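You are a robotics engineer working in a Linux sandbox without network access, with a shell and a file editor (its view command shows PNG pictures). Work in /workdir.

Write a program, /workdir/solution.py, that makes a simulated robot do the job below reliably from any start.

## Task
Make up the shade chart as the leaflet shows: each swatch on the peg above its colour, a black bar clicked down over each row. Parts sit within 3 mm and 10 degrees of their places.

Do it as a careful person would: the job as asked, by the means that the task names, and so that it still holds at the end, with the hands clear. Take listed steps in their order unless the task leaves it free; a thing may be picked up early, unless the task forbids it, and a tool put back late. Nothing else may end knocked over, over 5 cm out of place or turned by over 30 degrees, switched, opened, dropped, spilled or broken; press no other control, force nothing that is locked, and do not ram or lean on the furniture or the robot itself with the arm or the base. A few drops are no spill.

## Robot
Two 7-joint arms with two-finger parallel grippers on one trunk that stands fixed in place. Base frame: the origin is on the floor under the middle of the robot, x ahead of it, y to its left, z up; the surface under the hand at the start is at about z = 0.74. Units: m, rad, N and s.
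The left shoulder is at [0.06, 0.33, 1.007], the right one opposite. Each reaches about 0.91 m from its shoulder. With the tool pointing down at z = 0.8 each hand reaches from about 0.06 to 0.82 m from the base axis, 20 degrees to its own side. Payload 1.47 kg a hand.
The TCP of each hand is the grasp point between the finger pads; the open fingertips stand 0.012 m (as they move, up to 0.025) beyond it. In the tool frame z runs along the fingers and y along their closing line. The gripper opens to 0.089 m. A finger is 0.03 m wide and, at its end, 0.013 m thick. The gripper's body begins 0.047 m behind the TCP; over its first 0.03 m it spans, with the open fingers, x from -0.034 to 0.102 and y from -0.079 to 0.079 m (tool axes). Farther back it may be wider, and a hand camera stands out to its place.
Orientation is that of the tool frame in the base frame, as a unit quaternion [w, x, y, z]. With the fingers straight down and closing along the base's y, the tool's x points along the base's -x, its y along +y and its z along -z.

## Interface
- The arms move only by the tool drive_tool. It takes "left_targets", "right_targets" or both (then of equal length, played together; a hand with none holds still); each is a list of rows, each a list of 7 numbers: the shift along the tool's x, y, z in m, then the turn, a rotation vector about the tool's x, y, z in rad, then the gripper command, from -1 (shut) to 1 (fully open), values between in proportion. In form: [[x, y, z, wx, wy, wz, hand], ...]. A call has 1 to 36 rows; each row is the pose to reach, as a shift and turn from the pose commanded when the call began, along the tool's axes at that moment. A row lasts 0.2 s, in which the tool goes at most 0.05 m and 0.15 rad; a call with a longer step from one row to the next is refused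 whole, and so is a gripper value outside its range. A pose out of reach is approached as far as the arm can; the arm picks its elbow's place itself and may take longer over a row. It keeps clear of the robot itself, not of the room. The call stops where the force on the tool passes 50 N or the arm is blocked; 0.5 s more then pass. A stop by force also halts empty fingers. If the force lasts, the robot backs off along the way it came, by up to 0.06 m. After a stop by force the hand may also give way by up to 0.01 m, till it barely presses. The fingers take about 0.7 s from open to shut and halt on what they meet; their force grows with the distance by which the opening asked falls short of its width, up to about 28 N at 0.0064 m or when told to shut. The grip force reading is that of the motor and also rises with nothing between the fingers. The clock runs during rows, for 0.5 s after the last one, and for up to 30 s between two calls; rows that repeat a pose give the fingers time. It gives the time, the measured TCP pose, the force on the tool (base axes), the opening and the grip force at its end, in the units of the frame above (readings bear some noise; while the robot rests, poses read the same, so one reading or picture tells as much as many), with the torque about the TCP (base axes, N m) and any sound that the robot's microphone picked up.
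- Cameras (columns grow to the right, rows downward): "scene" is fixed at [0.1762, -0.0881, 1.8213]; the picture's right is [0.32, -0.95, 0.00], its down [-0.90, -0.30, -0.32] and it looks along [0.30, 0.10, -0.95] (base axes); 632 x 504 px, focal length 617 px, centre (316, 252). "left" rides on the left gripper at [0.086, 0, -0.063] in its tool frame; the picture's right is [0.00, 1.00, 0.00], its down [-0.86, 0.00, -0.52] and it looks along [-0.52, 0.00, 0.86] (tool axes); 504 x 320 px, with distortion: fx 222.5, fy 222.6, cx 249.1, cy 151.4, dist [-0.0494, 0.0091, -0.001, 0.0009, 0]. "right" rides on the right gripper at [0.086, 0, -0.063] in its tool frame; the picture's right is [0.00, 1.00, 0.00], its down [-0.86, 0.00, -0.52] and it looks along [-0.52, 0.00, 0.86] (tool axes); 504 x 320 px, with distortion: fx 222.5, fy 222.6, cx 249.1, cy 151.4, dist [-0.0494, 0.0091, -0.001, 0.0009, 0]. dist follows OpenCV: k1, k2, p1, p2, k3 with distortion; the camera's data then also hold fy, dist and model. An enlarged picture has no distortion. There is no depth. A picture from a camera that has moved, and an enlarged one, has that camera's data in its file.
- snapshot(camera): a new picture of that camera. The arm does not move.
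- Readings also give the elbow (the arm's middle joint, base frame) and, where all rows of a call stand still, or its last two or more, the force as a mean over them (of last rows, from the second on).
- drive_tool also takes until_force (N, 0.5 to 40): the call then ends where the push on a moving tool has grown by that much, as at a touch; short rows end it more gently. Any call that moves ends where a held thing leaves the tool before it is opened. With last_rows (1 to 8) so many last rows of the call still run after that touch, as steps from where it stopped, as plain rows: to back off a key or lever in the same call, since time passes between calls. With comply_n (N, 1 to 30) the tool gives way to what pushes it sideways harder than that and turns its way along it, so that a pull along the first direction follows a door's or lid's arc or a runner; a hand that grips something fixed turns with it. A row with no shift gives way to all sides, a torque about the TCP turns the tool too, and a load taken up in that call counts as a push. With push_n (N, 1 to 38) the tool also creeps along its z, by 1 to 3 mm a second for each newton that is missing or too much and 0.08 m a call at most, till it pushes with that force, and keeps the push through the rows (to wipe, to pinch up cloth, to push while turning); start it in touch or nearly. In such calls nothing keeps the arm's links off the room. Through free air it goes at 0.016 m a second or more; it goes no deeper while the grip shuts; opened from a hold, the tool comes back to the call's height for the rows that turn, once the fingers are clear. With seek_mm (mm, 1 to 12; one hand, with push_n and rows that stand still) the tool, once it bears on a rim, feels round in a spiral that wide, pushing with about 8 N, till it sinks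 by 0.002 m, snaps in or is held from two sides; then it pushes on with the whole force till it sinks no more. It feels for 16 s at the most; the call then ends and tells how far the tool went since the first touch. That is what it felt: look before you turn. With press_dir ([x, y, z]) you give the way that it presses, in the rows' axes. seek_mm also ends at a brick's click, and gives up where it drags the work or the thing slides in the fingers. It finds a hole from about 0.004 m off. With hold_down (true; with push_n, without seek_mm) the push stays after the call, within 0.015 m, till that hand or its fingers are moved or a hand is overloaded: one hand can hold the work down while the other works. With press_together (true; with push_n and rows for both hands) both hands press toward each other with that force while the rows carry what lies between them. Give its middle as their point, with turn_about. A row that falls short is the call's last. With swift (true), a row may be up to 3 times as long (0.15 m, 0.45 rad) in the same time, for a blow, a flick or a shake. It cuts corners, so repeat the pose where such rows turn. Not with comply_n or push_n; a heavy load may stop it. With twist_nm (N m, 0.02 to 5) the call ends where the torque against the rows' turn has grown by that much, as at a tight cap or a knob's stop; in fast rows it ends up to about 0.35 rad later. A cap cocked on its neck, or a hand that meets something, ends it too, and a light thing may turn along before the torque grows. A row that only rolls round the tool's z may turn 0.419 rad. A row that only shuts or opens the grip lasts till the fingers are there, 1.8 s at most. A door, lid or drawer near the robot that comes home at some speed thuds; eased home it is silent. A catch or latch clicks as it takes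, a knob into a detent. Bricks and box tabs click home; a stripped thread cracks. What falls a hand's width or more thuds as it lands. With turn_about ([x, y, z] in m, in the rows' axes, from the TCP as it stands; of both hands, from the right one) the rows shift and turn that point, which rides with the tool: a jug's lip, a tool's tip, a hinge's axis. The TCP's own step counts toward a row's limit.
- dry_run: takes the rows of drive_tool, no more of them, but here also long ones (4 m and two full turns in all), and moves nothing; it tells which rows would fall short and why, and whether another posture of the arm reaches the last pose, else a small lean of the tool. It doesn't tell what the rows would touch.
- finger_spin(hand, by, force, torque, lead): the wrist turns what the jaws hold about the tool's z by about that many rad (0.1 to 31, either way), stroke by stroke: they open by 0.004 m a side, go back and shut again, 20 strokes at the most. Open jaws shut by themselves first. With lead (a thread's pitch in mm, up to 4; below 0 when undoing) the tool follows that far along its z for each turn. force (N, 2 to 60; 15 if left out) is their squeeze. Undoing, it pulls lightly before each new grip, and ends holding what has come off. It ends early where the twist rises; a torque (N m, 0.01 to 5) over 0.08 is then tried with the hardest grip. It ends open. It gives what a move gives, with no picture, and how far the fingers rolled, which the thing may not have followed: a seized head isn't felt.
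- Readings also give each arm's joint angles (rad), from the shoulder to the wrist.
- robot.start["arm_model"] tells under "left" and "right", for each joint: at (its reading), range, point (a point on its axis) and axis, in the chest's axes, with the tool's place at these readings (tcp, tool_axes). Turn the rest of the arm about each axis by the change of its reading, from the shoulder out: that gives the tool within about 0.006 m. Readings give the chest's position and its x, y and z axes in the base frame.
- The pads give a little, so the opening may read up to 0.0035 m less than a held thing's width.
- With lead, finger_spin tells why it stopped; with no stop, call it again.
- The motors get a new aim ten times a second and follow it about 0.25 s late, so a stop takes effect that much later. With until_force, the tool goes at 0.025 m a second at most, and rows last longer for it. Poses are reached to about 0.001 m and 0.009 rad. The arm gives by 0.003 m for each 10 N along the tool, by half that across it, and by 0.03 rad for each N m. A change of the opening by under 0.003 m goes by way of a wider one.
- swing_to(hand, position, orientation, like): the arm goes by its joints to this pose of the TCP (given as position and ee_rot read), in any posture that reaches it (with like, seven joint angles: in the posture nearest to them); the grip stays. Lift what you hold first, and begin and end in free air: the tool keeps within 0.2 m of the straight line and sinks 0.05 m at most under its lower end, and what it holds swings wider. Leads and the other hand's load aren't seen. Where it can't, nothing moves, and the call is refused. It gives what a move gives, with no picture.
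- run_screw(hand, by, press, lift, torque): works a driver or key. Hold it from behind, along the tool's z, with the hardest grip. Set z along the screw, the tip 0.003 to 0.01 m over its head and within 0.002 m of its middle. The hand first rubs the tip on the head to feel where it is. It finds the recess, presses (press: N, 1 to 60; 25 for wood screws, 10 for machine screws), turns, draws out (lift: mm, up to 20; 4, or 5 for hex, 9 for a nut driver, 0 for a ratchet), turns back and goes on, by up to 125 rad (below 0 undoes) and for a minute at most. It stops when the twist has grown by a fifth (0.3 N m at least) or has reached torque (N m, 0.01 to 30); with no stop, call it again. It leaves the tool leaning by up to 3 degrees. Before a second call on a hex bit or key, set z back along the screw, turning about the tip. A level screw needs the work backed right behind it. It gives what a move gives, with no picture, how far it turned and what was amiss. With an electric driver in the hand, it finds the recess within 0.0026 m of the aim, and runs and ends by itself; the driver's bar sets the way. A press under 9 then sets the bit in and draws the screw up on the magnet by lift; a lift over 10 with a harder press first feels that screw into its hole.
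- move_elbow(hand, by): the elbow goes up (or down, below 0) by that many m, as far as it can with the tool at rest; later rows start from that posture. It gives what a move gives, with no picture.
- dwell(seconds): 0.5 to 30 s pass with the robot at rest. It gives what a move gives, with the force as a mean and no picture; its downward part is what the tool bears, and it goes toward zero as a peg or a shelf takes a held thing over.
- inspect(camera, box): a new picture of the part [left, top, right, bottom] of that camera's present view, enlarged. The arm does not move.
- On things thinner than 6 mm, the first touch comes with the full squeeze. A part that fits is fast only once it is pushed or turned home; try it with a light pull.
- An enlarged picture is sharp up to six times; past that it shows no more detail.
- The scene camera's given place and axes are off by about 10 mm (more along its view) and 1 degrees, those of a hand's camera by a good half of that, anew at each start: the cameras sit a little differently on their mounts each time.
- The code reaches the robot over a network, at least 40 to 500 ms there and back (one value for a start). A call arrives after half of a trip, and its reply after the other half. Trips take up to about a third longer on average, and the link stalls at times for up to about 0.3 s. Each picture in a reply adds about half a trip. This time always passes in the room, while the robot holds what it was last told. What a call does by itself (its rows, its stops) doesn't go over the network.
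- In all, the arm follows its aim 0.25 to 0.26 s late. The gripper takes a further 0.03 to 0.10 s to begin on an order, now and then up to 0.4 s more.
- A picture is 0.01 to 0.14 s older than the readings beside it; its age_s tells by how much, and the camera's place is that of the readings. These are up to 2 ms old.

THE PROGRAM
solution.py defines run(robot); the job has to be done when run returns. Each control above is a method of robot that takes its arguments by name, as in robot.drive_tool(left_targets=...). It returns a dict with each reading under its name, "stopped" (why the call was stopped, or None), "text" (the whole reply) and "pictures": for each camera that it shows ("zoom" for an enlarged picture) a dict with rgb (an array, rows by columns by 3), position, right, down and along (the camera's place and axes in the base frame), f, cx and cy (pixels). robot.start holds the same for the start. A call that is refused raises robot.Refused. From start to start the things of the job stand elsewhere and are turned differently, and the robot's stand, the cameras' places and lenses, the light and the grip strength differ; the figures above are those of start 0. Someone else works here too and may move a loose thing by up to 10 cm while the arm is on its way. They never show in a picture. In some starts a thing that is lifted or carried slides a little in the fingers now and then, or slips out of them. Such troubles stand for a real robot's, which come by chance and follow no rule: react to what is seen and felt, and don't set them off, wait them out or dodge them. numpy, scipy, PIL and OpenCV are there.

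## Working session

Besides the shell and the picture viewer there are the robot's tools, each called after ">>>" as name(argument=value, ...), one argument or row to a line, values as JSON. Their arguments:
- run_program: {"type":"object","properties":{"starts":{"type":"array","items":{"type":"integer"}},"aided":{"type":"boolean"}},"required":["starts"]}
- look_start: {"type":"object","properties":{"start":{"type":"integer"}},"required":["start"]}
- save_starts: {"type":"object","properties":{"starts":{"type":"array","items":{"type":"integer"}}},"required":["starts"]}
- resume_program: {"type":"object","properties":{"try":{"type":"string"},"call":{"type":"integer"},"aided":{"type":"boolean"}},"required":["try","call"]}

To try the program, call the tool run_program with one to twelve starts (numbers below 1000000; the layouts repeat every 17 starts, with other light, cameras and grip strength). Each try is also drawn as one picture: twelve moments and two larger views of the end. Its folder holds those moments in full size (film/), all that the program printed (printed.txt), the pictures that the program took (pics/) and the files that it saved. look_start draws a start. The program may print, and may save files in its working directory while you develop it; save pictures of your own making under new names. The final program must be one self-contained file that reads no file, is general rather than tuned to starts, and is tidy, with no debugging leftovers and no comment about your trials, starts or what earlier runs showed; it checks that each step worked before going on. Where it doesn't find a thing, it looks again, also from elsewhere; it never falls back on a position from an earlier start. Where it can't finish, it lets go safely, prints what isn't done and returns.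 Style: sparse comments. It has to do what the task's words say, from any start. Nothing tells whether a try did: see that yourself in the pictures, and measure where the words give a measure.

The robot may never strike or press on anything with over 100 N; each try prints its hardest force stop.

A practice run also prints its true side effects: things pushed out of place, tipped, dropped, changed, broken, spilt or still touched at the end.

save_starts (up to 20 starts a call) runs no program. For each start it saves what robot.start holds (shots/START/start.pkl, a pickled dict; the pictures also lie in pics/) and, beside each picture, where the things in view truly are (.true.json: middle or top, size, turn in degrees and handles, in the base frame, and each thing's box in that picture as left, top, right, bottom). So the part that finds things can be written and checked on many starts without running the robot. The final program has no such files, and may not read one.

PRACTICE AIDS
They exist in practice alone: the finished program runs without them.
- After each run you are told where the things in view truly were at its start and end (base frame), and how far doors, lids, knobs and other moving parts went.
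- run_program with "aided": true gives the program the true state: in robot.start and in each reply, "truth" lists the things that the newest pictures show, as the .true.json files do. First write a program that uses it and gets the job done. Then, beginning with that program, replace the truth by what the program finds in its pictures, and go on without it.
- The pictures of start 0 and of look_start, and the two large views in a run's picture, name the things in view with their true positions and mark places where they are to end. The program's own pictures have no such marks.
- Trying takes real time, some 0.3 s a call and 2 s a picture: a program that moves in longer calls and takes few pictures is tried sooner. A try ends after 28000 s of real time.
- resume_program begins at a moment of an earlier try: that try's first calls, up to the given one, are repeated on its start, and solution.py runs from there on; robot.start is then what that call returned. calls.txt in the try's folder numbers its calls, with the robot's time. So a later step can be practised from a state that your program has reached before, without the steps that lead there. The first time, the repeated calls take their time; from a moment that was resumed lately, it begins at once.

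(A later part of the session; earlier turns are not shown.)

>>> run_program(
  starts=[8,10,6,2],
  aided=true,
)

```text
start 8: the program ran to its end; ended at 1568 s after 960 calls; force stops 0; side effects: none; picture: runs/021_start8/film.png
truly, at the start (base frame, m): shade board middle [0.726, -0.091, 0.759], turned -90.0 degrees; black swatch middle [0.923, 0.234, 0.746], turned 136.0 degrees; brown swatch middle [0.672, 0.134, 0.746], turned -155.0 degrees; beige swatch middle [0.532, 0.182, 0.746], turned 167.0 degrees; white swatch middle [0.829, 0.088, 0.746], turned -67.0 degrees; red swatch middle [0.616, 0.409, 0.746], turned 36.0 degrees; orange swatch middle [0.701, 0.3, 0.746], turned -35.0 degrees; yellow swatch middle [0.739, 0.221, 0.746], turned -76.0 degrees; pink swatch middle [0.551, 0.082, 0.746], turned 71.0 degrees; purple swatch middle [0.614, 0.238, 0.746], turned 144.0 degrees; blue swatch middle [0.887, 0.368, 0.746], turned 77.0 degrees; green swatch middle [0.807, 0.167, 0.746], turned 93.0 degrees; grey swatch middle [0.566, 0.326, 0.746], turned -135.0 degrees; clamp bar middle [0.733, -0.265, 0.754], turned 2.0 degrees; clamp bar middle [0.713, -0.44, 0.744], turned -165.0 degrees; clamp bar middle [0.736, -0.349, 0.754], turned 2.0 degrees
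truly, at the end (base frame, m): shade board middle [0.672, -0.076, 0.759], turned -88.0 degrees; black swatch middle [0.751, -0.004, 0.76], turned -88.0 degrees; brown swatch middle [0.752, -0.051, 0.76], turned -89.0 degrees; beige swatch middle [0.753, -0.096, 0.76], turned -88.0 degrees; white swatch middle [0.755, -0.142, 0.76], turned -88.0 degrees; red swatch middle [0.665, -0.007, 0.76], turned -88.0 degrees; orange swatch middle [0.665, -0.053, 0.76], turned -88.0 degrees; yellow swatch middle [0.668, -0.098, 0.76], turned -89.0 degrees; pink swatch middle [0.669, -0.145, 0.76], turned -88.0 degrees; purple swatch middle [0.579, -0.009, 0.76], turned -88.0 degrees; blue swatch middle [0.58, -0.055, 0.76], turned -88.0 degrees; green swatch middle [0.582, -0.102, 0.76], turned -88.0 degrees; grey swatch middle [0.583, -0.148, 0.76], turned -88.0 degrees; clamp bar middle [0.69, -0.075, 0.771], turned -88.0 degrees; clamp bar middle [0.604, -0.078, 0.771], turned -88.0 degrees; clamp bar middle [0.776, -0.073, 0.771], turned 92.0 degrees
t 1567.5 cpu 330 calls 960 pics 195 effort 4 1 1 6 1 1 1 1 1 2 2 1 2 2 2 1shift ['263:hover_over_seat:the right arm cannot get there']

start 10: the program ran to its end; ended at 1532 s after 912 calls; force stops 0; side effects: none; picture: runs/021_start10/film.png
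truly, at the start (base frame, m): shade board middle [0.63, -0.03, 0.759], turned -90.0 degrees; black swatch middle [0.48, 0.406, 0.746], turned -1.0 degrees; brown swatch middle [0.724, 0.146, 0.746], turned -113.0 degrees; beige swatch middle [0.62, 0.184, 0.746], turned -5.0 degrees; white swatch middle [0.637, 0.287, 0.746], turned -90.0 degrees; red swatch middle [0.818, 0.401, 0.746], turned -20.0 degrees; orange swatch middle [0.451, 0.289, 0.746], turned -166.0 degrees; yellow swatch middle [0.554, 0.371, 0.746], turned 111.0 degrees; pink swatch middle [0.916, 0.295, 0.746], turned 4.0 degrees; purple swatch middle [0.521, 0.307, 0.746], turned -88.0 degrees; blue swatch middle [0.734, 0.438, 0.746], turned -154.0 degrees; green swatch middle [0.811, 0.182, 0.746], turned 8.0 degrees; grey swatch middle [0.539, 0.178, 0.746], turned -89.0 degrees; clamp bar middle [0.718, -0.176, 0.744], turned 0.0 degrees; clamp bar middle [0.669, -0.271, 0.754], turned 0.0 degrees; clamp bar middle [0.665, -0.346, 0.744], turned -179.0 degrees
truly, at the end (base frame, m): shade board middle [0.63, -0.03, 0.759], turned -90.0 degrees; black swatch middle [0.711, 0.038, 0.76], turned -90.0 degrees; brown swatch middle [0.711, -0.007, 0.76], turned -90.0 degrees; beige swatch middle [0.711, -0.054, 0.76], turned -90.0 degrees; white swatch middle [0.71, -0.099, 0.76], turned -90.0 degrees; red swatch middle [0.625, 0.039, 0.76], turned -91.0 degrees; orange swatch middle [0.625, -0.008, 0.76], turned -90.0 degrees; yellow swatch middle [0.625, -0.053, 0.76], turned -90.0 degrees; pink swatch middle [0.625, -0.099, 0.76], turned -90.0 degrees; purple swatch middle [0.539, 0.039, 0.76], turned -90.0 degrees; blue swatch middle [0.539, -0.007, 0.76], turned -90.0 degrees;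 green swatch middle [0.539, -0.053, 0.76], turned -90.0 degrees; grey swatch middle [0.538, -0.099, 0.76], turned -90.0 degrees; clamp bar middle [0.562, -0.03, 0.771], turned -90.0 degrees; clamp bar middle [0.648, -0.03, 0.771], turned 90.0 degrees; clamp bar middle [0.734, -0.03, 0.771], turned 90.0 degrees
t 1531.5 cpu 327 calls 912 pics 210 effort 2 1 1 1 1 1 5 7 1 9 3 1 6 2 2 8shift 11shift ['271:descend:it slipped out of the fingers', '349:pick_up:the fingers closed to 0.000 m', '442:hover_over_seat:it slipped out of the fingers', '468:hover_over_seat:it slipped out of the fingers', '633:hover_over_seat:it slipped out of the fingers']

start 6: the program ran to its end; ended at 1083 s after 687 calls; force stops 0; side effects: none; picture: runs/021_start6/film.png
truly, at the start (base frame, m): shade board middle [0.57, 0.0, 0.759], turned -89.0 degrees; black swatch middle [0.696, 0.433, 0.746], turned 162.0 degrees; brown swatch middle [0.373, -0.003, 0.746], turned 20.0 degrees; beige swatch middle [0.358, 0.138, 0.746], turned -2.0 degrees; white swatch middle [0.62, 0.156, 0.746], turned -94.0 degrees; red swatch middle [0.507, 0.213, 0.746], turned -131.0 degrees; orange swatch middle [0.602, 0.356, 0.746], turned -103.0 degrees; yellow swatch middle [0.789, 0.248, 0.746], turned -109.0 degrees; pink swatch middle [0.659, 0.264, 0.746], turned 79.0 degrees; purple swatch middle [0.689, 0.325, 0.746], turned 96.0 degrees; blue swatch middle [0.506, 0.448, 0.746], turned -140.0 degrees; green swatch middle [0.724, 0.18, 0.746], turned -92.0 degrees; grey swatch middle [0.404, 0.265, 0.746], turned -36.0 degrees; clamp bar middle [0.562, -0.205, 0.754], turned 176.0 degrees; clamp bar middle [0.602, -0.257, 0.754], turned 4.0 degrees; clamp bar middle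 [0.514, -0.384, 0.744], turned -18.0 degrees
truly, at the end (base frame, m): shade board middle [0.57, 0.0, 0.759], turned -89.0 degrees; black swatch middle [0.651, 0.07, 0.76], turned -89.0 degrees; brown swatch middle [0.652, 0.024, 0.76], turned -90.0 degrees; beige swatch middle [0.651, -0.022, 0.76], turned -90.0 degrees; white swatch middle [0.652, -0.068, 0.76], turned -89.0 degrees; red swatch middle [0.565, 0.068, 0.76], turned -89.0 degrees; orange swatch middle [0.565, 0.022, 0.76], turned -89.0 degrees; yellow swatch middle [0.565, -0.024, 0.76], turned -90.0 degrees; pink swatch middle [0.566, -0.07, 0.76], turned -89.0 degrees; purple swatch middle [0.478, 0.067, 0.76], turned -89.0 degrees; blue swatch middle [0.479, 0.021, 0.76], turned -89.0 degrees; green swatch middle [0.819, 0.202, 0.746], turned -101.0 degrees; grey swatch middle [0.404, 0.265, 0.746], turned -36.0 degrees; clamp bar middle [0.562, -0.205, 0.754], turned 176.0 degrees; clamp bar middle [0.602, -0.257, 0.754], turned 4.0 degrees; clamp bar middle [0.514, -0.384, 0.744], turned -18.0 degrees
Stopped: swatch 11: the left arm cannot get there. Not done: swatch 11, swatch 12, bar 1, bar 2, bar 3.
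t 1083.3 cpu 328 calls 687 pics 216 effort 2 1 1 1 1 1 7 1 1 5 39 0 0 0 0 7shift ['339:put_on:it does not go onto its seat', '466:hover_over_seat:it slipped out of the fingers', '520:pick_up:the fingers closed to 0.000 m', '542:pick_up:the left arm cannot get there', '560:pick_up:the left arm cannot get there', '578:pick_up:the left arm cannot get there']

start 2: the program ran to its end; ended at 1240 s after 798 calls; force stops 0; side effects: none; picture: runs/021_start2/film.png
truly, at the start (base frame, m): shade board middle [0.581, -0.05, 0.759], turned -89.0 degrees; black swatch middle [0.5, 0.154, 0.746], turned 159.0 degrees; brown swatch middle [0.577, 0.171, 0.746], turned -179.0 degrees; beige swatch middle [0.452, 0.393, 0.746], turned 72.0 degrees; white swatch middle [0.79, 0.277, 0.746], turned 89.0 degrees; red swatch middle [0.582, 0.247, 0.746], turned 95.0 degrees; orange swatch middle [0.648, 0.439, 0.746], turned -23.0 degrees; yellow swatch middle [0.728, 0.204, 0.746], turned -18.0 degrees; pink swatch middle [0.681, 0.12, 0.746], turned 78.0 degrees; purple swatch middle [0.415, 0.271, 0.746], turned -28.0 degrees; blue swatch middle [0.603, 0.314, 0.746], turned -78.0 degrees; green swatch middle [0.559, 0.383, 0.746], turned -112.0 degrees; grey swatch middle [0.481, 0.27, 0.746], turned 17.0 degrees; clamp bar middle [0.593, -0.308, 0.754], turned 177.0 degrees; clamp bar middle [0.597, -0.259, 0.754], turned -5.0 degrees; clamp bar middle [0.631, -0.396, 0.744], turned 4.0 degrees
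truly, at the end (base frame, m): shade board middle [0.581, -0.05, 0.759], turned -89.0 degrees; black swatch middle [0.662, 0.019, 0.76], turned -89.0 degrees; brown swatch middle [0.661, -0.027, 0.76], turned -90.0 degrees; beige swatch middle [0.662, -0.072, 0.76], turned -89.0 degrees; white swatch middle [0.662, -0.119, 0.76], turned -90.0 degrees; red swatch middle [0.576, 0.018, 0.76], turned -90.0 degrees; orange swatch middle [0.576, -0.027, 0.76], turned -89.0 degrees; yellow swatch middle [0.577, -0.073, 0.76], turned -90.0 degrees; pink swatch middle [0.577, -0.12, 0.76], turned -89.0 degrees; purple swatch middle [0.49, 0.018, 0.76], turned -90.0 degrees; blue swatch middle [0.49, -0.028, 0.76], turned -90.0 degrees; green swatch middle [0.491, -0.074, 0.76], turned -90.0 degrees; grey swatch middle [0.491, -0.121, 0.76], turned -90.0 degrees; clamp bar middle [0.513, -0.051, 0.771], turned -89.0 degrees; clamp bar middle [0.599, -0.05, 0.771], turned 91.0 degrees; clamp bar middle [0.685, -0.049, 0.771], turned -89.0 degrees
t 1240.3 cpu 214 calls 798 pics 164 effort 2 1 2 2 1 1 1 1 1 1 1 1 6 2 2 ['522:hover_over_seat:it slipped out of the fingers']
```

```bash
cd /workdir/runs/021_start6 && grep -n "swatch 11" debug.txt | head -3; awk '/=== swatch 11 effort 0/{f=1} f' debug.txt | cut -c1-220 | head -70
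```

```text
8:[53 p24] surveyed swatch 1:[0.689 0.411 0.74 ] swatch 2:[0.365 0.018 0.74 ] swatch 3:[0.359 0.161 0.74 ] swatch 4:[0.643 0.154 0.74 ] swatch 5:[0.522 0.199 0.746] swatch 6:[0.624 0.352 0.741] swatch 7:[0.81  0.241 0.74 ] swatch 8:[0.639 0.269 0.744] swatch 9:[0.667 0.323 0.74 ] swatch 10:[0.521 0.431 0.74 ] swatch 11:[0.747 0.178 0.74 ] swatch 12:[0.418 0.283 0.74 ]
129:[271 p71] surveyed swatch 7:[0.585 0.181 0.744] swatch 8:[0.636 0.268 0.74 ] swatch 9:[0.667 0.323 0.74 ] swatch 10:[0.521 0.431 0.74 ] swatch 11:[0.747 0.178 0.74 ] swatch 12:[0.418 0.284 0.74 ]
191:[366 p99] surveyed swatch 7:[0.61  0.213 0.74 ] swatch 8:[0.636 0.268 0.74 ] swatch 9:[0.667 0.322 0.74 ] swatch 10:[0.521 0.431 0.74 ] swatch 11:[0.747 0.179 0.74 ] swatch 12:[0.418 0.283 0.74 ]
[512 p133] === swatch 11 effort 0 t=763.9
[512 p133] handle swatch 11 to_seat True at [0.7469 0.1784 0.74  ] up [0. 0. 1.]
[512 p133] chose left seat least penalty 0.0
[514 p134]   fit match<pick_up q 0.88 shift [-0.7 -0.2  0.2] [ 0.1 -0.4  0.1] true green d [ 0.8  0.9 -0. ] yaw 0.1 tilt 0
[519 p134]   descend pick_up to 0.3 F [-0.6  0.6  0. ] off [-0.3  0.5] 
[520 p134] TROUBLE in pick_up Lost the fingers closed to 0.000 m
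[520 p134] let_go
[523 p134] --- done False
[523 p134] === swatch 11 effort 3 t=779.4
[523 p134] survey leads [array([0.7468, 0.1788])]
[523 p134] review
[526 p135]   fit follow_board<look_at_board q 1.00 shift [0.1 0.3 0. ] [0.  0.  0.2] true shade d [-0.5  0.5  0. ] yaw 0.3 tilt 0
[527 p136]   fit match<review q 0.98 shift [0.  0.7 0.2] [ 0.2 -0.1  0.6] true black d [ 0.4 -0.   0.2] yaw -0.3 tilt 0
[527 p136]   fit match<review q 1.00 shift [ 0.  -0.   0.2] [ 0.2  0.  -0. ] true brown d [0.8 0.5 0.1] yaw -0.7 tilt 0
[527 p136]   fit match<review q 0.90 shift [-0.9  0.2  0.3] [-0.1  0.  -0.2] true beige d [0.1 0.1 0.1] yaw -0.6 tilt 0
[527 p136]   fit match<review q 0.83 shift [-0.5  0.8  0. ] [ 0.1 -0.1 -2.1] true white d [ 0.2 -1.2  0.4] yaw 2.3 tilt 0
[528 p137]   fit match<review q 0.99 shift [ 0.5 -0.2 -0.1] [ 0.1 -0.3  0.5] true red d [ 0.  -0.1  0.6] yaw -0.3 tilt 0
[528 p137]   fit match<review q 0.92 shift [-0.3 -0.2 -0.2] [-0.  -0.3  0.3] true orange d [ 0.1 -0.2  0.7] yaw -0.1 tilt 0
[528 p137]   fit match<review q 0.91 shift [-0.5  0.  -0.1] [-0.  -0.2 -0.6] true yellow d [-0.2 -0.7  0.6] yaw -0.2 tilt 0
[528 p137]   fit match<review q 0.92 shift [-0.6  0.2 -0.1] [-0.1 -0.1 -0.4] true pink d [ 0.2 -0.8  0.5] yaw 0.6 tilt 0
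[529 p138]   fit match<review q 0.95 shift [ 0.2  0.  -0.2] [ 0.  -0.7  0.2] true purple d [-0.7 -0.3  0.8] yaw 0.1 tilt 0
[529 p138]   fit match<review q 0.97 shift [ 0.3 -0.1 -0.3] [-0.1 -0.7  0.2] true blue d [-0.4 -0.1  0.9] yaw 0.0 tilt 0
[533 p140] surveyed swatch 11:[0.841 0.197 0.74 ] swatch 12:[0.418 0.283 0.74 ]
[533 p140] --- done False
[533 p140] === swatch 11 effort 4 t=793.0
[533 p140] handle swatch 11 to_seat True at [0.841  0.1969 0.74  ] up [0. 0. 1.]
[540 p143]   fit examine<handle q 0.90 shift [ 0.3 -0.1 -0.8] [-0.2 -0.2 -0.4] true green d [0.1 0.9 0.9] yaw 0.1 tilt 0
[540 p143]   fit examine<handle q 0.90 shift [ 0. -0.  0.] [-0. -0. -0.] true green d [0.1 0.9 0.9] yaw 0.1 tilt 0
[540 p143] examined swatch 11 at [0.8413 0.1967 0.7392] up [ 0.0041 -0.004   1.    ] done False true green d [0.1 0.9 0.9] yaw 0.1 tilt 0
[540 p143] chose left seat least penalty 0.0
[542 p143] TROUBLE in pick_up NoWay the left arm cannot get there
[542 p143] let_go
[542 p143] --- done False
[542 p143] === swatch 11 effort 7 t=814.0
[542 p143] survey leads [array([0.841 , 0.1969])]
[542 p143] review
[544 p144]   fit follow_board<look_at_board q 0.99 shift [ 0.3 -0.3  0. ] [ 0.  0. -0.] true shade d [-0.8  0.7  0. ] yaw 0.3 tilt 0
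[545 p145]   fit match<review q 0.98 shift [0.4 0.8 0.3] [ 0.2 -0.1  0.5] true black d [-0.2  0.2  0.2] yaw -0.3 tilt 0
[545 p145]   fit match<review q 0.92 shift [ 0.3 -0.1  0.3] [ 0.1 -0.1  0.1] true brown d [0.3 0.9 0.1] yaw -0.8 tilt 0
[545 p145]   fit match<review q 0.93 shift [-0.7  0.1  0.3] [-0.  -0.  -0.3] true beige d [-0.3  0.5  0.1] yaw -0.4 tilt 0
[545 p145]   fit match<review q 0.81 shift [-0.2  0.7 -0.2] [ 0.2  0.  -3.2] true white d [-0.4 -1.3  0.6] yaw 3.5 tilt 0
[546 p146]   fit match<review q 0.94 shift [ 0.5 -0.3 -0.1] [ 0.  -0.2  0.6] true red d [-0.3  0.4  0.6] yaw -0.4 tilt 0
[546 p146]   fit match<review q 0.92 shift [-0.3 -0.3 -0.1] [ 0.  -0.3  0.4] true orange d [-0.2  0.3  0.6] yaw -0.1 tilt 0
[546 p146]   fit match<review q 0.93 shift [-0.5 -0.1 -0.2] [-0.  -0.2 -0.6] true yellow d [-0.5 -0.3  0.7] yaw -0.2 tilt 0
[546 p146]   fit match<review q 0.92 shift [-0.5  0.1 -0.2] [ 0.1 -0.2 -0.2] true pink d [-0.1 -0.4  0.7] yaw 0.5 tilt 0
[547 p147]   fit match<review q 0.92 shift [ 0.2 -0.3 -0.2] [ 0.1 -0.6  0.3] true purple d [-1.   0.3  0.8] yaw -0.0 tilt 0
[547 p147]   fit match<review q 0.97 shift [ 0.4 -0.4 -0.3] [-0.1 -0.9  0.2] true blue d [-0.7  0.4  1.1] yaw 0.0 tilt 0
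[551 p149] surveyed swatch 11:[0.842 0.198 0.74 ] swatch 12:[0.418 0.283 0.74 ]
[551 p149] --- done False
[551 p149] === swatch 11 effort 8 t=827.2
[551 p149] handle swatch 11 to_seat True at [0.8417 0.198  0.74  ] up [0. 0. 1.]
[558 p152]   fit examine<handle q 0.89 shift [-0.3 -1.1 -0.1] [ 0.5 -0.6  0.2] true green d [0.3 0.8 0.3] yaw -0.2 tilt 0
[558 p152]   fit examine<handle q 0.89 shift [ 0.  0. -0.] [ 0.1 -0.   0. ] true green d [0.3 0.8 0.3] yaw -0.2 tilt 0
[558 p152] examined swatch 11 at [0.8413 0.197  0.7399] up [0.0113 0.009  0.9999] done False true green d [0.3 0.8 0.3] yaw -0.2 tilt 0
[558 p152] chose left seat least penalty 0.2
[560 p152] TROUBLE in pick_up NoWay the left arm cannot get there
[560 p152] let_go
[560 p152] --- done False
[560 p152] === swatch 11 effort 11 t=846.2
[560 p152] survey leads [array([0.8417, 0.198 ])]
[560 p152] review
[562 p153]   fit follow_board<look_at_board q 1.00 shift [-0.3  0.3  0. ] [0. 0. 0.] true shade d [-0.5  0.4  0. ] yaw 0.2 tilt 0
[563 p154]   fit match<review q 0.95 shift [0.1 0.5 0.2] [ 0.2 -0.   0.6] true black d [0.3 0.1 0.2] yaw -0.4 tilt 0
[563 p154]   fit match<review q 0.98 shift [ 0.2 -0.2  0.2] [ 0.1  0.  -0. ] true brown d [0.7 0.6 0.1] yaw -0.7 tilt 0
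[563 p154]   fit match<review q 0.90 shift [-0.8 -0.   0.2] [-0.1  0.  -0.1] true beige d [-0.   0.3  0.2] yaw -0.6 tilt 0
[563 p154]   fit match<review q 0.84 shift [-0.3  0.4 -0.1] [ 0.   0.  -0.7] true white d [-0.1 -0.4  0.5] yaw 0.9 tilt 0
[564 p155]   fit match<review q 0.98 shift [ 0.6 -0.4 -0.1] [ 0.1 -0.3  0.5] true red d [-0.2  0.1  0.6] yaw -0.3 tilt 0
[564 p155]   fit match<review q 0.93 shift [-0.1 -0.4 -0.2] [ 0.  -0.3  0.4] true orange d [-0.   0.   0.7] yaw -0.1 tilt 0
[564 p155]   fit match<review q 0.93 shift [-0.4 -0.3 -0.2] [ 0.  -0.2 -0.5] true yellow d [-0.4 -0.5  0.6] yaw -0.3 tilt 0
[564 p155]   fit match<review q 0.93 shift [-0.4 -0.1 -0.1] [-0.1 -0.2 -0.2] true pink d [ 0.  -0.5  0.6] yaw 0.5 tilt 0
```

```bash
cd /workdir/runs/021_start6 && awk '/=== swatch 7 effort 0/{f=1} /=== swatch 8 effort 0/{f=0} f' debug.txt | cut -c1-200 | head -80
```

```text
[231 p60] === swatch 7 effort 0 t=381.8
[231 p60] handle swatch 7 to_seat True at [0.8104 0.2414 0.74  ] up [0. 0. 1.]
[231 p60] chose left shift least penalty 7.0
[233 p61]   fit match<pick_up q 0.88 shift [ 1.2 -0.8 -0.6] [-0.  -0.6  0.4] true yellow d [-0.5  0.   0.8] yaw 0.0 tilt 0
[238 p61]   descend pick_up to -0.5 F [-0.2 -0.3  0.8] off [-0.8 -0.8] 
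[239 p61] picked left shift opening 0.0262 held [21.5  0.  42. ] lean 24 cam side 0.9
[239 p61] set_down
[248 p61]   descend set_down to -1.3 F [ 0.8  0.5 -0.1] off [-0.3 -0.5] 
[251 p61] --- done False
[251 p61] === swatch 7 effort 1 t=410.1
[251 p61] survey leads [array([0.5874, 0.1808])]
[251 p61] review
[254 p62]   fit follow_board<look_at_board q 1.00 shift [ 0.3 -0.3  0. ] [ 0.  0. -0.] true shade d [-0.3  0.9  0. ] yaw 0.3 tilt 0
[255 p63]   fit match<review q 0.93 shift [0.3 0.9 0.2] [ 0.1 -0.1  0.5] true black d [0.3 0.2 0.2] yaw -0.2 tilt 0
[255 p63]   fit match<review q 0.92 shift [0.2 0.1 0.2] [0.1 0.  0. ] true brown d [0.7 0.8 0.2] yaw -0.7 tilt 0
[255 p63]   fit match<review q 0.90 shift [-0.8  0.4  0.2] [-0.   0.  -0.2] true beige d [0.1 0.5 0.1] yaw -0.5 tilt 0
[255 p63]   fit match<review q 0.83 shift [-0.3  1.  -0.1] [ 0.2 -0.  -3.2] true white d [ 0.2 -1.3  0.5] yaw 3.5 tilt 0
[256 p64]   fit match<review q 0.94 shift [0.6 0.  0. ] [ 0.1 -0.1  0.7] true red d [-0.   0.3  0.4] yaw -0.4 tilt 0
[256 p64]   fit match<review q 0.95 shift [-0.1 -0.  -0.1] [ 0.  -0.1  0.4] true orange d [0.1 0.2 0.5] yaw -0.1 tilt 0
[271 p71] surveyed swatch 7:[0.585 0.181 0.744] swatch 8:[0.636 0.268 0.74 ] swatch 9:[0.667 0.323 0.74 ] swatch 10:[0.521 0.431 0.74 ] swatch 11:[0.747 0.178 0.74 ] swatch 12:[0.418 0.284 0.74 ]
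[271 p71] --- done False
[271 p71] === swatch 7 effort 2 t=452.6
[271 p71] handle swatch 7 to_seat True at [0.5847 0.1813 0.7439] up [-0.0452  0.0295  0.9985]
[277 p74]   fit examine<handle q 0.89 shift [ 2.3  0.8 -4.6] [-1.7 -3.3  0.5] true yellow d [-0.6  0.   1. ] yaw 0.1 tilt 0
[277 p74]   fit examine<handle q 0.88 shift [ 0. -0. -0.] [-0. -0. -0.] true yellow d [-0.6  0.   1.1] yaw 0.1 tilt 0
[277 p74] examined swatch 7 at [0.5868 0.1803 0.7393] up [ 0.0138 -0.0006  0.9999] done False true yellow d [-0.6  0.   1.1] yaw 0.1 tilt 0
[277 p74] chose left seat least penalty 0.0
[279 p75]   fit match<pick_up q 0.95 shift [-0.   0.3 -0.1] [-0.  -0.1 -0.2] true yellow d [-0.6 -0.4  1.2] yaw 0.3 tilt 0
[284 p75]   descend pick_up to -0.8 F [0.1 0.3 0.5] off [-0.1  0. ] 
[285 p75] picked left seat opening 0.0159 held [-2.2  0.  27.2] lean 1 cam side 1.0
[285 p75] put_on
[285 p75] hover_over_seat
[289 p76]   fit follow_board<board_stays q 0.93 shift [-0.   0.8  0. ] [0. 0. 0.] true shade d [-0.3  0.1  0. ] yaw 0.2 tilt 0
[290 p76]   descend hover_over_seat to 18.9 F [ 0.1  0.2 -0.8] off [-0.7  1.1] 
[291 p77]   fit follow_board<board_stays q 0.73 shift [-0.7 -0.1  0. ] [0. 0. 0.] true shade d [0.4 0.3 0. ] yaw 0.2 tilt 0
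[291 p77]   fit follow_board<board_stays q 0.73 shift [-0.7 -0.   0. ] [0.  0.  0.1] true shade d [0.4 0.3 0. ] yaw 0.2 tilt 0
[292 p78]   fit measure_hold<hover_over_seat q 0.75 shift [-1.1 -0.4 -0. ] [ 0. -0.  0.] true yellow d [ 1.2 -0.6  2.4] yaw 0.3 tilt 1
[292 p78]   fit measure_hold<hover_over_seat q 0.97 shift [ 1.9 -0.3  2.6] [ 0.  -0.6 -0. ] true yellow d [-1.7 -0.6  0. ] yaw 0.3 tilt 1
[296 p78]   descend put_on to 12.2 F [-0.6 -0.1  0.8] off [0.3 0.2] 
[296 p78] hover_over_seat
[300 p79]   fit follow_board<board_stays q 0.90 shift [0.8 0.1 0. ] [ 0.  0. -0.] true shade d [-0.4  0.2  0. ] yaw 0.3 tilt 0
[301 p79]   descend hover_over_seat to 19.2 F [ 0.   0.4 -0.3] off [-1.3  0.1] 
[302 p80]   fit follow_board<board_stays q 0.75 shift [-0.9 -0.1  0. ] [0. 0. 0.] true shade d [0.5 0.3 0. ] yaw 0.2 tilt 0
[302 p80]   fit follow_board<board_stays q 0.75 shift [-1.   0.1  0. ] [0.  0.  0.1] true shade d [0.5 0.3 0. ] yaw 0.2 tilt 0
[303 p81]   fit measure_hold<hover_over_seat q 0.92 shift [1.2 0.8 0. ] [ 0.  0. -0.] true yellow d [-3.5 -0.7 -0.8] yaw 0.3 tilt 1
[307 p81]   descend put_on to 12.0 F [ 1.  -0.6  0.9] off [-0.1 -0.8] 
[307 p81] hover_over_seat
[311 p82]   fit follow_board<board_stays q 0.89 shift [0.8 0.1 0. ] [ 0.   0.  -0.1] true shade d [-0.3  0.2  0. ] yaw 0.3 tilt 0
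[312 p82]   descend hover_over_seat to 20.2 F [0.  0.4 0. ] off [ 1.  -0.3] 
[313 p83]   fit follow_board<board_stays q 0.68 shift [-0.3 -0.1  0. ] [0.  0.  0.1] true shade d [-0.   0.3  0. ] yaw 0.2 tilt 0
[313 p83]   fit follow_board<board_stays q 0.70 shift [-0.8  0.   0. ] [0. 0. 0.] true shade d [-0.   0.3  0. ] yaw 0.2 tilt 0
[314 p84]   fit measure_hold<hover_over_seat q 0.97 shift [-0.4  0.3  0. ] [0. 0. 0.] true yellow d [-3.3 -0.7 -0.8] yaw 0.6 tilt 1
[318 p84]   descend put_on to 12.2 F [-0.2  0.8  1.5] off [-0.5 -0.1] 
[318 p84] hover_over_seat
[322 p85]   fit follow_board<board_stays q 0.92 shift [0.6 0.  0. ] [ 0.   0.  -0.1] true shade d [-0.6  0.3  0. ] yaw 0.3 tilt 0
[323 p85]   descend hover_over_seat to 19.8 F [0.2 0.  0. ] off [0.3 0.6] 
[324 p86]   fit follow_board<board_stays q 0.80 shift [-0.8  0.1  0. ] [0.  0.  0.1] true shade d [0.2 0.2 0. ] yaw 0.2 tilt 0
[325 p87]   fit measure_hold<hover_over_seat q 0.97 shift [-0.  -0.4  0. ] [ 0.  0. -0.] true yellow d [-3.2 -0.9 -1.3] yaw 0.4 tilt 1
[329 p87]   descend put_on to 12.3 F [-0.1 -0.4  1.3] off [0.3 0. ] 
[329 p87] hover_over_seat
[333 p88]   fit follow_board<board_stays q 0.90 shift [ 0.9 -0.   0. ] [ 0.   0.  -0.1] true shade d [-0.7  0.3  0. ] yaw 0.3 tilt 0
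[334 p88]   descend hover_over_seat to 19.6 F [1.1 0.3 0.1] off [-0.7  0.2] 
[335 p89]   fit follow_board<board_stays q 0.78 shift [-0.8 -0.2  0. ] [0.  0.  0.1] true shade d [0.2 0.5 0. ] yaw 0.2 tilt 0
[335 p89]   fit follow_board<board_stays q 0.78 shift [-0.5  0.1  0. ] [0. 0. 0.] true shade d [0.2 0.5 0. ] yaw 0.2 tilt 0
[336 p90]   fit measure_hold<hover_over_seat q 0.95 shift [-0.2 -0.1  0. ] [ 0. -0. -0.] true yellow d [-3.1 -0.6 -1.2] yaw 0.2 tilt 1
[339 p90]   descend put_on to 12.3 F [-0.3 -0.4  0.2] off [-0.2  0. ] 
[339 p90] TROUBLE in put_on Trouble it does not go onto its seat
[339 p90] let_go
[339 p90] set_down
[346 p90]   descend set_down to 1.6 F [0.5 0.9 0.1] off [ 0.6 -0.6] 
[349 p90] --- done False
[349 p90] === swatch 7 effort 5 t=550.0
[349 p90] survey leads [array([0.6113, 0.2141])]
[349 p90] review
[352 p91]   fit follow_board<look_at_board q 1.00 shift [ 0.4 -0.6  0. ] [ 0.   0.  -0.1] true shade d [-0.2  1.   0. ] yaw 0.3 tilt 0
[353 p92]   fit match<review q 0.95 shift [0.4 1.1 0.2] [0.2 0.  0.6] true black d [0.2 0.2 0.2] yaw -0.2 tilt 0
[353 p92]   fit match<review q 0.98 shift [0.5 0.4 0.2] [0.1 0.2 0. ] true brown d [0.6 0.7 0.1] yaw -0.7 tilt 0
[353 p92]   fit match<review q 0.92 shift [-0.4  0.7  0.2] [-0.   0.1 -0.1] true beige d [-0.1  0.4  0.2] yaw -0.6 tilt 0
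[353 p92]   fit match<review q 0.80 shift [ 0.1  1.2 -0.1] [ 0.1  0.1 -0.4] true white d [-0.1 -0.3  0.4] yaw 0.7 tilt 0
[354 p93]   fit match<review q 0.90 shift [ 0.8  0.2 -0. ] [ 0.1 -0.2  0.6] true red d [-0.2  0.2  0.5] yaw -0.3 tilt 0
```

View /workdir/runs/021_start6/film.png

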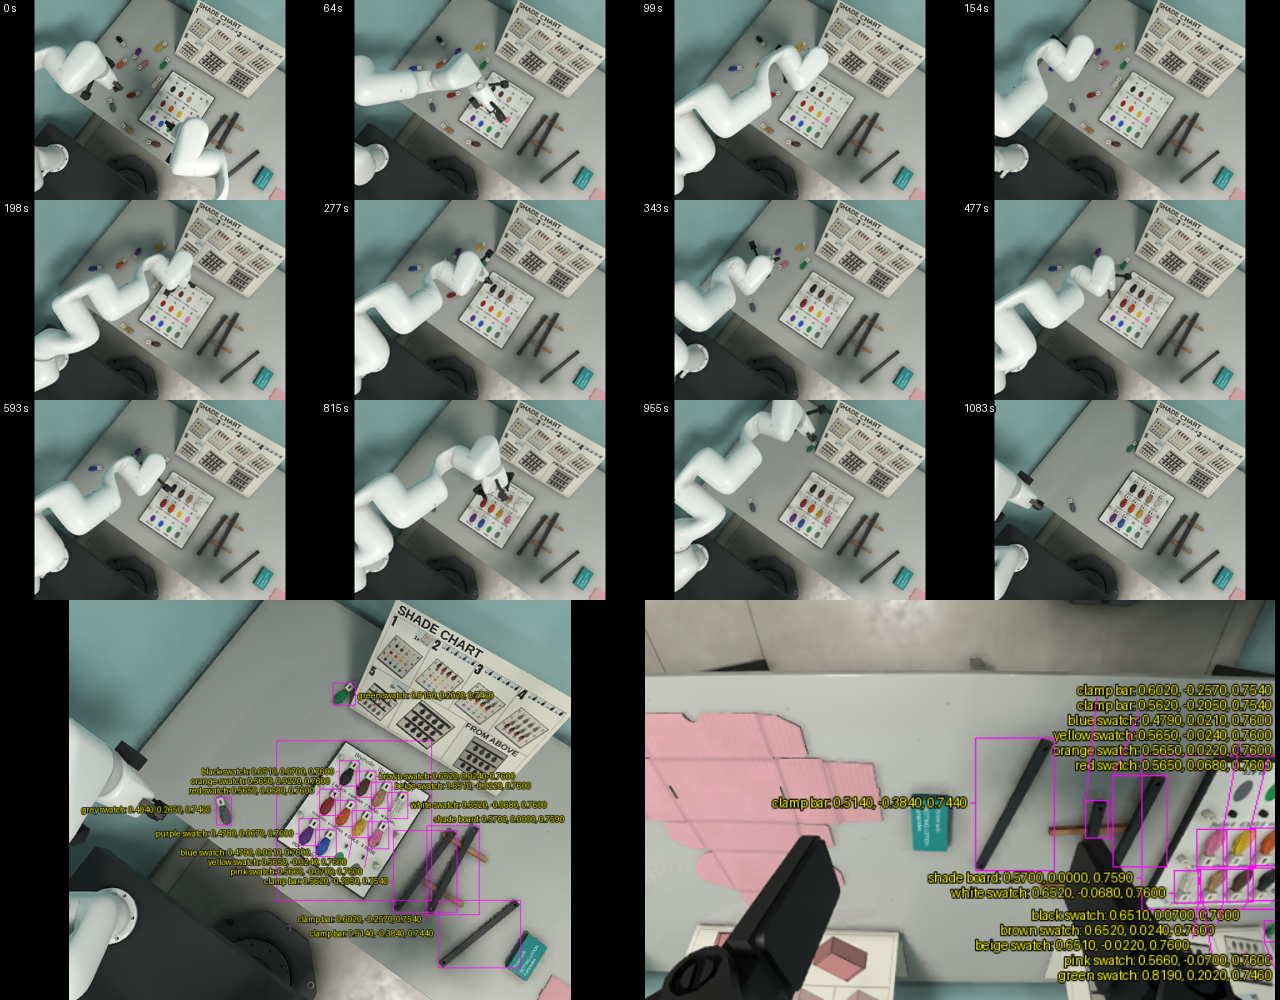

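```bash
cd /workdir/runs/021_start10 && grep -v "match<review\|follow_board" debug.txt | awk '/=== swatch 7 effort 0/{f=1} /=== swatch 12 effort 0/{f=0} f' | cut -c1-190
```

```text
[252 p59] === swatch 7 effort 0 t=430.7
[252 p59] handle swatch 7 to_seat True at [0.5359 0.3653 0.7483] up [ 0.0307 -0.079   0.9964]
[258 p62]   fit examine<handle q 0.90 shift [ 4.5  2.1 -8.6] [ 4.1  0.5 -1.2] true yellow d [-0.5 -0.2  0.8] yaw -0.8 tilt 0
[258 p62]   fit examine<handle q 0.89 shift [0. 0. 0.] [ 0.1 -0.   0. ] true yellow d [-0.5 -0.2  0.8] yaw -0.8 tilt 0
[258 p62] examined swatch 7 at [0.5321 0.3621 0.7397] up [ 0.0224 -0.0051  0.9997] done False true yellow d [-0.5 -0.2  0.8] yaw -0.8 tilt 0
[258 p62] chose left seat least penalty 0.0
[260 p63]   fit match<pick_up q 1.00 shift [-0.4 -0.1  0.5] [-0.   0.4  0.1] true yellow d [-0.2 -0.1  0.2] yaw -0.9 tilt 0
[265 p63]   descend pick_up to 0.3 F [ 0.8 -0.1  0.3] off [-0.1 -0.2] 
[266 p63] picked left seat opening 0.0159 held [ 2.7  0.  27.5] lean 1 cam side -1.0
[266 p63] put_on
[266 p63] hover_over_seat
[271 p64] NOTE drive_tool ['slide', 'descend', 'hover_over_seat'] ['stopped in row 3 (left hand): the held thing left the tool; the commanded pose is now the measured one'] stopped in row 3 
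[271 p64] TROUBLE in descend Lost it slipped out of the fingers
[271 p64] let_go
[274 p64] --- done False
[274 p64] === swatch 7 effort 3 t=470.6
[274 p64] survey leads [array([ 0.6508, -0.0539])]
[274 p64] review
[289 p72] surveyed swatch 7:[ 0.648 -0.054  0.754] swatch 8:[0.915 0.316 0.74 ] swatch 9:[0.544 0.306 0.74 ] swatch 10:[0.743 0.417 0.74 ] swatch 11:[0.807 0.204 0.74 ] swatch 12:[0.562 0.17
[289 p72] --- done False
[289 p72] === swatch 7 effort 4 t=502.7
[289 p72] handle swatch 7 to_seat True at [ 0.648  -0.0542  0.754 ] up [0. 0. 1.]
[296 p75]   fit examine<handle q 0.89 shift [ 0.4  0.4 -0.3] [ 1.3 -0.9  0.1] true yellow d [-0.3  1.1  0.6] yaw -0.6 tilt 0
[296 p75]   fit examine<handle q 0.88 shift [-0.   0.1  0. ] [0.5 0.2 0.2] true yellow d [-0.2  1.1  0.5] yaw -0.8 tilt 0
[296 p75] examined swatch 7 at [ 0.6483 -0.0536  0.7538] up [0.0136 0.0323 0.9994] done True true yellow d [-0.2  1.1  0.5] yaw -0.8 tilt 0
[296 p75] --- done True
[296 p75] === swatch 8 effort 0 t=517.1
[296 p75] handle swatch 8 to_seat True at [0.9146 0.3162 0.74  ] up [0. 0. 1.]
[296 p75] chose left shift least penalty 7.0
[300 p76]   fit match<pick_up q 0.85 shift [ 0.7  0.2 -0.8] [-0.  -1.5  0.1] true pink d [1.3 0.3 1.3] yaw -1.0 tilt 0
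[305 p76]   descend pick_up to -0.5 F [ 0.4 -0.4  0.4] off [ 0.1 -0.5] 
[306 p76] picked left shift opening 0.0256 held [-18.3 -13.6  24.5] lean 45 cam side -0.3
[306 p76] set_down
[315 p76]   descend set_down to -1.8 F [0.3 0.5 1.1] off [0.3 0.3] 
[318 p76] --- done False
[318 p76] === swatch 8 effort 1 t=551.7
[318 p76] survey leads [array([0.6573, 0.1664])]
[318 p76] review
[333 p84] surveyed swatch 8:[0.643 0.164 0.74 ] swatch 9:[0.544 0.306 0.74 ] swatch 10:[0.743 0.416 0.74 ] swatch 11:[0.807 0.204 0.74 ] swatch 12:[0.562 0.177 0.74 ]
[333 p84] --- done False
[333 p84] === swatch 8 effort 2 t=587.9
[333 p84] handle swatch 8 to_seat True at [0.6429 0.1642 0.74  ] up [0. 0. 1.]
[339 p87]   fit examine<handle q 0.84 shift [ 0.2  0.2 -0.2] [-0.1 -1.7  0.2] true pink d [0.7 0.6 0.9] yaw -0.1 tilt 0
[339 p87]   fit examine<handle q 0.84 shift [ 0.  -0.1 -0. ] [-0.3 -0.1 -0.1] true pink d [0.7 0.6 1. ] yaw 0.0 tilt 0
[339 p87] examined swatch 8 at [0.643  0.1644 0.7398] up [ 0.032  -0.0062  0.9995] done False true pink d [0.7 0.6 1. ] yaw 0.0 tilt 0
[339 p87] chose left seat least penalty 0.1
[343 p88]   fit match<pick_up q 0.95 shift [-0.1 -0.1 -0.3] [ 0.2  0.3 -0.3] true pink d [0.8 0.6 1.1] yaw 0.3 tilt 0
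[348 p88]   descend pick_up to 1.3 F [ 0.2  0.3 -0.4] off [-0.7  0.2] 
[349 p88] TROUBLE in pick_up Lost the fingers closed to 0.000 m
[349 p88] let_go
[352 p88] --- done False
[352 p88] === swatch 8 effort 5 t=621.6
[352 p88] survey leads [array([0.6434, 0.1653])]
[352 p88] review
[369 p97] surveyed swatch 8:[0.703 0.191 0.739] swatch 9:[0.544 0.306 0.74 ] swatch 10:[0.743 0.416 0.74 ] swatch 11:[0.807 0.203 0.74 ] swatch 12:[0.562 0.177 0.74 ]
[369 p97] --- done False
[369 p97] === swatch 8 effort 6 t=661.7
[369 p97] handle swatch 8 to_seat True at [0.7027 0.1913 0.7395] up [0.0442 0.2099 0.9767]
[375 p100]   fit examine<handle q 0.84 shift [-0.2 -2.1  0.8] [-10.8   1.1   1.5] true pink d [0.4 0.9 0.9] yaw -1.3 tilt 0
[375 p100]   fit examine<handle q 0.86 shift [-0. -0.  0.] [-0.2  0.  -0. ] true pink d [0.4 0.9 0.9] yaw -1.3 tilt 0
[375 p100] examined swatch 8 at [0.7035 0.1892 0.7398] up [0.0289 0.0191 0.9994] done False true pink d [0.4 0.9 0.9] yaw -1.3 tilt 0
[375 p100] chose left seat least penalty 0.1
[379 p101]   fit match<pick_up q 0.94 shift [-0.1 -0.1 -0.2] [ 0.1  0.4 -0.5] true pink d [0.4 0.8 0.9] yaw -0.8 tilt 0
[384 p101]   descend pick_up to -0.5 F [ 0.4  0.6 -0.3] off [0.3 0.5] 
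[385 p101] picked left seat opening 0.0161 held [ 6.6  0.  27.7] lean 10 cam side -1.0
[385 p101] put_on
[385 p101] hover_over_seat
[390 p102]   descend hover_over_seat to 20.4 F [ 0.4  0.9 -0.2] off [-1.6  1. ] 
[392 p104]   fit measure_hold<hover_over_seat q 0.78 shift [-0.4 -0.9  0. ] [0. 0. 0.] true pink d [ 0.6  0.8 -1.3] yaw -0.6 tilt 1
[399 p104]   descend put_on to 0.5 F [ 0.1 -0.7  1. ] off [-0.4 -0.1] 
[404 p105]   fit match<put_on q 0.86 shift [ 0.  -0.3  0.1] [-0.1 -0.2 -0.1] true pink d [0.5 1.3 0.1] yaw 0.3 tilt 0
[404 p105] --- done True
[404 p105] === swatch 9 effort 0 t=713.5
[404 p105] handle swatch 9 to_seat True at [0.5441 0.3058 0.74  ] up [0. 0. 1.]
[404 p105] chose left seat least penalty 0.0
[406 p106]   fit match<pick_up q 0.92 shift [-0.3  0.7 -0.3] [-0.1 -0.5 -0.3] true purple d [0.4 1.3 0.5] yaw 0.1 tilt 0
[411 p106]   descend pick_up to 0.1 F [-0.2 -0.1  0.5] off [0.2 0.1] 
[412 p106] picked left seat opening 0.0161 held [-2.6  0.  27.2] lean 1 cam side 1.0
[412 p106] put_on
[412 p106] hover_over_seat
[417 p107]   descend hover_over_seat to 19.2 F [ 0.1 -0.1  0.1] off [-0.  -2.3] 
[419 p109]   fit measure_hold<hover_over_seat q 0.85 shift [-0.5 -0.3 -0. ] [0. 0. 0.] true purple d [0.9 0.4 0.9] yaw 0.2 tilt 1
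[426 p109]   descend put_on to -0.4 F [ 0.7 -0.2  0.2] off [-0.2 -0. ] 
[431 p110]   fit match<put_on q 0.97 shift [ 0.6 -0.6 -0.2] [-0.1 -0.4  0.7] true purple d [-0.4  1.6  0.5] yaw -0.5 tilt 0
[431 p110] --- done True
[431 p110] === swatch 10 effort 0 t=751.5
[431 p110] handle swatch 10 to_seat True at [0.743  0.4162 0.74  ] up [0. 0. 1.]
[431 p110] chose left seat least penalty 0.0
[433 p111]   fit match<pick_up q 0.89 shift [-0.4  0.3  0.3] [-0.   0.1  0.1] true blue d [-0.1  1.2 -0.3] yaw -0.1 tilt 0
[438 p111]   descend pick_up to 0.6 F [ 0.2 -0.5  0.1] off [-0.6 -0.1] 
[439 p111] picked left seat opening 0.0162 held [ 2.5  0.  27.6] lean 0 cam side -1.0
[439 p111] put_on
[439 p111] hover_over_seat
[442 p111] NOTE swing_to ['swing', 'travel', 'go'] ['stopped (left hand): the held thing left the tool; the commanded pose is now the measured one'] stopped (left hand): the held thing left 
[442 p111] POSTURE [ 1.    0.64 -0.53  1.58  0.36  1.02 -2.77] [0.592, 0.757, -0.415, 1.353, 0.311, 1.091, -0.874]
[442 p111] TROUBLE in hover_over_seat Lost it slipped out of the fingers
[442 p111] let_go
[443 p111] --- done False
[443 p111] === swatch 10 effort 3 t=772.1
[443 p111] survey leads [array([0.6767, 0.1372])]
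[443 p111] review
[451 p116] surveyed swatch 10:[0.707 0.248 0.74 ] swatch 11:[0.807 0.203 0.74 ] swatch 12:[0.562 0.177 0.74 ]
[451 p116] --- done False
[451 p116] === swatch 10 effort 4 t=779.4
[451 p116] handle swatch 10 to_seat True at [0.7067 0.2477 0.74  ] up [0. 0. 1.]
[457 p119]   fit examine<handle q 0.89 shift [-0.1 -0.2 -0.5] [ 0.4 -0.6  0.3] true blue d [-0.1 -0.4  0.7] yaw 0.1 tilt 0
[457 p119]   fit examine<handle q 0.88 shift [ 0. -0.  0.] [-0.1 -0.  -0. ] true blue d [-0.1 -0.4  0.7] yaw 0.1 tilt 0
[457 p119] examined swatch 10 at [0.7067 0.2479 0.7395] up [0.0116 0.0064 0.9999] done False true blue d [-0.1 -0.4  0.7] yaw 0.1 tilt 0
[457 p119] chose left seat least penalty 0.0
[459 p120]   fit match<pick_up q 0.97 shift [-0.5 -0.2  0.8] [0.1 0.5 0.4] true blue d [ 0.3 -0.  -0.3] yaw -0.3 tilt 0
[464 p120]   descend pick_up to -0.3 F [ 0.5  0.7 -0.2] off [ 0.4 -1.2] 
[465 p120] picked left seat opening 0.0161 held [ 2.6  0.  26.6] lean 0 cam side -1.0
[465 p120] put_on
[465 p120] hover_over_seat
[468 p120] NOTE swing_to ['swing', 'travel', 'go'] ['stopped (left hand): the held thing left the tool; the commanded pose is now the measured one'] stopped (left hand): the held thing left 
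[468 p120] POSTURE [ 1.    0.64 -0.53  1.58  0.36  1.02 -2.77] [0.806, 0.668, -0.442, 1.513, 0.318, 1.028, -1.902]
[468 p120] TROUBLE in hover_over_seat Lost it slipped out of the fingers
[468 p120] let_go
[469 p120] --- done False
[469 p120] === swatch 10 effort 7 t=813.6
[469 p120] survey leads [array([0.6126, 0.0489])]
[469 p120] review
[481 p127] surveyed swatch 10:[0.656 0.154 0.74 ] swatch 11:[0.807 0.204 0.74 ] swatch 12:[0.562 0.178 0.74 ]
[481 p127] --- done False
[481 p127] === swatch 10 effort 8 t=832.4
[481 p127] handle swatch 10 to_seat True at [0.6565 0.1538 0.74  ] up [0. 0. 1.]
[487 p130]   fit examine<handle q 0.93 shift [ 0.4 -0.9 -0.2] [-1.3 -0.7  0.1] true blue d [ 0.2 -0.4  0.5] yaw -0.1 tilt 0
[487 p130]   fit examine<handle q 0.94 shift [ 0. -0. -0.] [-0.1 -0.1  0. ] true blue d [ 0.2 -0.4  0.5] yaw -0.1 tilt 0
[487 p130] examined swatch 10 at [0.6571 0.1546 0.7398] up [ 0.0133 -0.0246  0.9996] done False true blue d [ 0.2 -0.4  0.5] yaw -0.1 tilt 0
[487 p130] chose left seat least penalty 0.0
[491 p131]   fit match<pick_up q 0.95 shift [-0.4 -0.   0.2] [0.2 0.4 0.2] true blue d [ 0.5 -0.2  0.2] yaw -0.3 tilt 0
[496 p131]   descend pick_up to -0.1 F [ 0.2  0.2 -0.1] off [-0.4 -0.8] 
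[497 p131] picked left seat opening 0.0167 held [ 2.4  0.  27. ] lean 1 cam side -1.0
[497 p131] put_on
[497 p131] hover_over_seat
[502 p132]   descend hover_over_seat to 18.9 F [ 0.1 -0.3 -0.7] off [0.8 0.8] 
[504 p134]   fit measure_hold<hover_over_seat q 0.75 shift [ 0.6 -0.9  0. ] [-0.   0.   0.1] true blue d [-0.2  1.3  1.3] yaw 0.0 tilt 0
[504 p134]   fit measure_hold<hover_over_seat q 0.80 shift [-0.2 -0.9  0.9] [0.1 0.2 0.2] true blue d [0.6 1.3 0.2] yaw -0.0 tilt 0
[511 p134]   descend put_on to 0.1 F [0.  0.7 0.2] off [ 0.4 -0.4] 
[516 p135]   fit match<put_on q 0.93 shift [-0.4 -0.5  0.3] [0.1 0.3 0.3] true blue d [ 0.6  1.5 -0.3] yaw -0.1 tilt 0
[516 p135] --- done True
[516 p135] === swatch 11 effort 0 t=885.2
[516 p135] handle swatch 11 to_seat True at [0.8073 0.2037 0.74  ] up [0. 0. 1.]
[516 p135] chose left shift least penalty 7.0
[518 p136]   fit match<pick_up q 0.93 shift [ 0.5 -0.5 -0.1] [ 0.1 -0.1  0.7] true green d [0.5 0.2 0.1] yaw -1.0 tilt 0
[523 p136]   descend pick_up to -0.9 F [0.6 0.  0.7] off [-0.3 -0. ] 
[524 p136] picked left shift opening 0.0165 held [-10.1   0.   28.6] lean 23 cam side -0.9
[524 p136] set_down
[532 p136]   descend set_down to 0.5 F [-0.1 -0.5 -0.2] off [ 0.2 -0.2] 
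[535 p136] --- done False
[535 p136] === swatch 11 effort 1 t=917.6
[535 p136] survey leads [array([0.611, 0.192])]
[535 p136] review
[543 p141] surveyed swatch 11:[0.61  0.194 0.74 ] swatch 12:[0.562 0.177 0.74 ]
[543 p141] --- done False
[543 p141] === swatch 11 effort 2 t=925.2
[543 p141] handle swatch 11 to_seat True at [0.6101 0.1941 0.74  ] up [0. 0. 1.]
[549 p144]   fit examine<handle q 0.97 shift [ 0.2 -0.3 -0.1] [-0.8 -0.8 -0.2] true green d [1.2 0.2 0.4] yaw -0.1 tilt 0
[549 p144]   fit examine<handle q 0.97 shift [-0. -0. -0.] [-0.  0. -0.] true green d [1.2 0.2 0.4] yaw -0.1 tilt 0
[549 p144] examined swatch 11 at [0.6104 0.1944 0.7399] up [ 0.0136 -0.0146  0.9998] done False true green d [1.2 0.2 0.4] yaw -0.1 tilt 0
[549 p144] chose left seat least penalty 0.2
[553 p145]   fit match<pick_up q 0.95 shift [ 0.1  0.  -0.1] [ 0.  -0.2 -0.3] true green d [1.1 0.1 0.6] yaw 0.2 tilt 0
[558 p145]   descend pick_up to 0.1 F [-0.3 -0.2  0.2] off [ 0.1 -0.2] 
[559 p145] picked left seat opening 0.0159 held [-2.5  0.  26.9] lean 1 cam side 1.0
[559 p145] put_on
[559 p145] hover_over_seat
[564 p146]   descend hover_over_seat to 20.1 F [-0.5  0.   0.5] off [-0.1  0.1] 
[566 p148]   fit measure_hold<hover_over_seat q 0.97 shift [ 0.5 -0.8  0. ] [-0. -0. -0.] true green d [0.4 0.5 1. ] yaw 0.0 tilt 1
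[573 p148]   descend put_on to -0.5 F [-0.6  1.2  1.9] off [ 0.  -0.4] 
[578 p149]   fit match<put_on q 0.95 shift [ 0.2 -0.4 -0.3] [-0.1 -0.2  0.6] true green d [-0.3  1.5  0.5] yaw -0.5 tilt 0
[578 p149] --- done True
```

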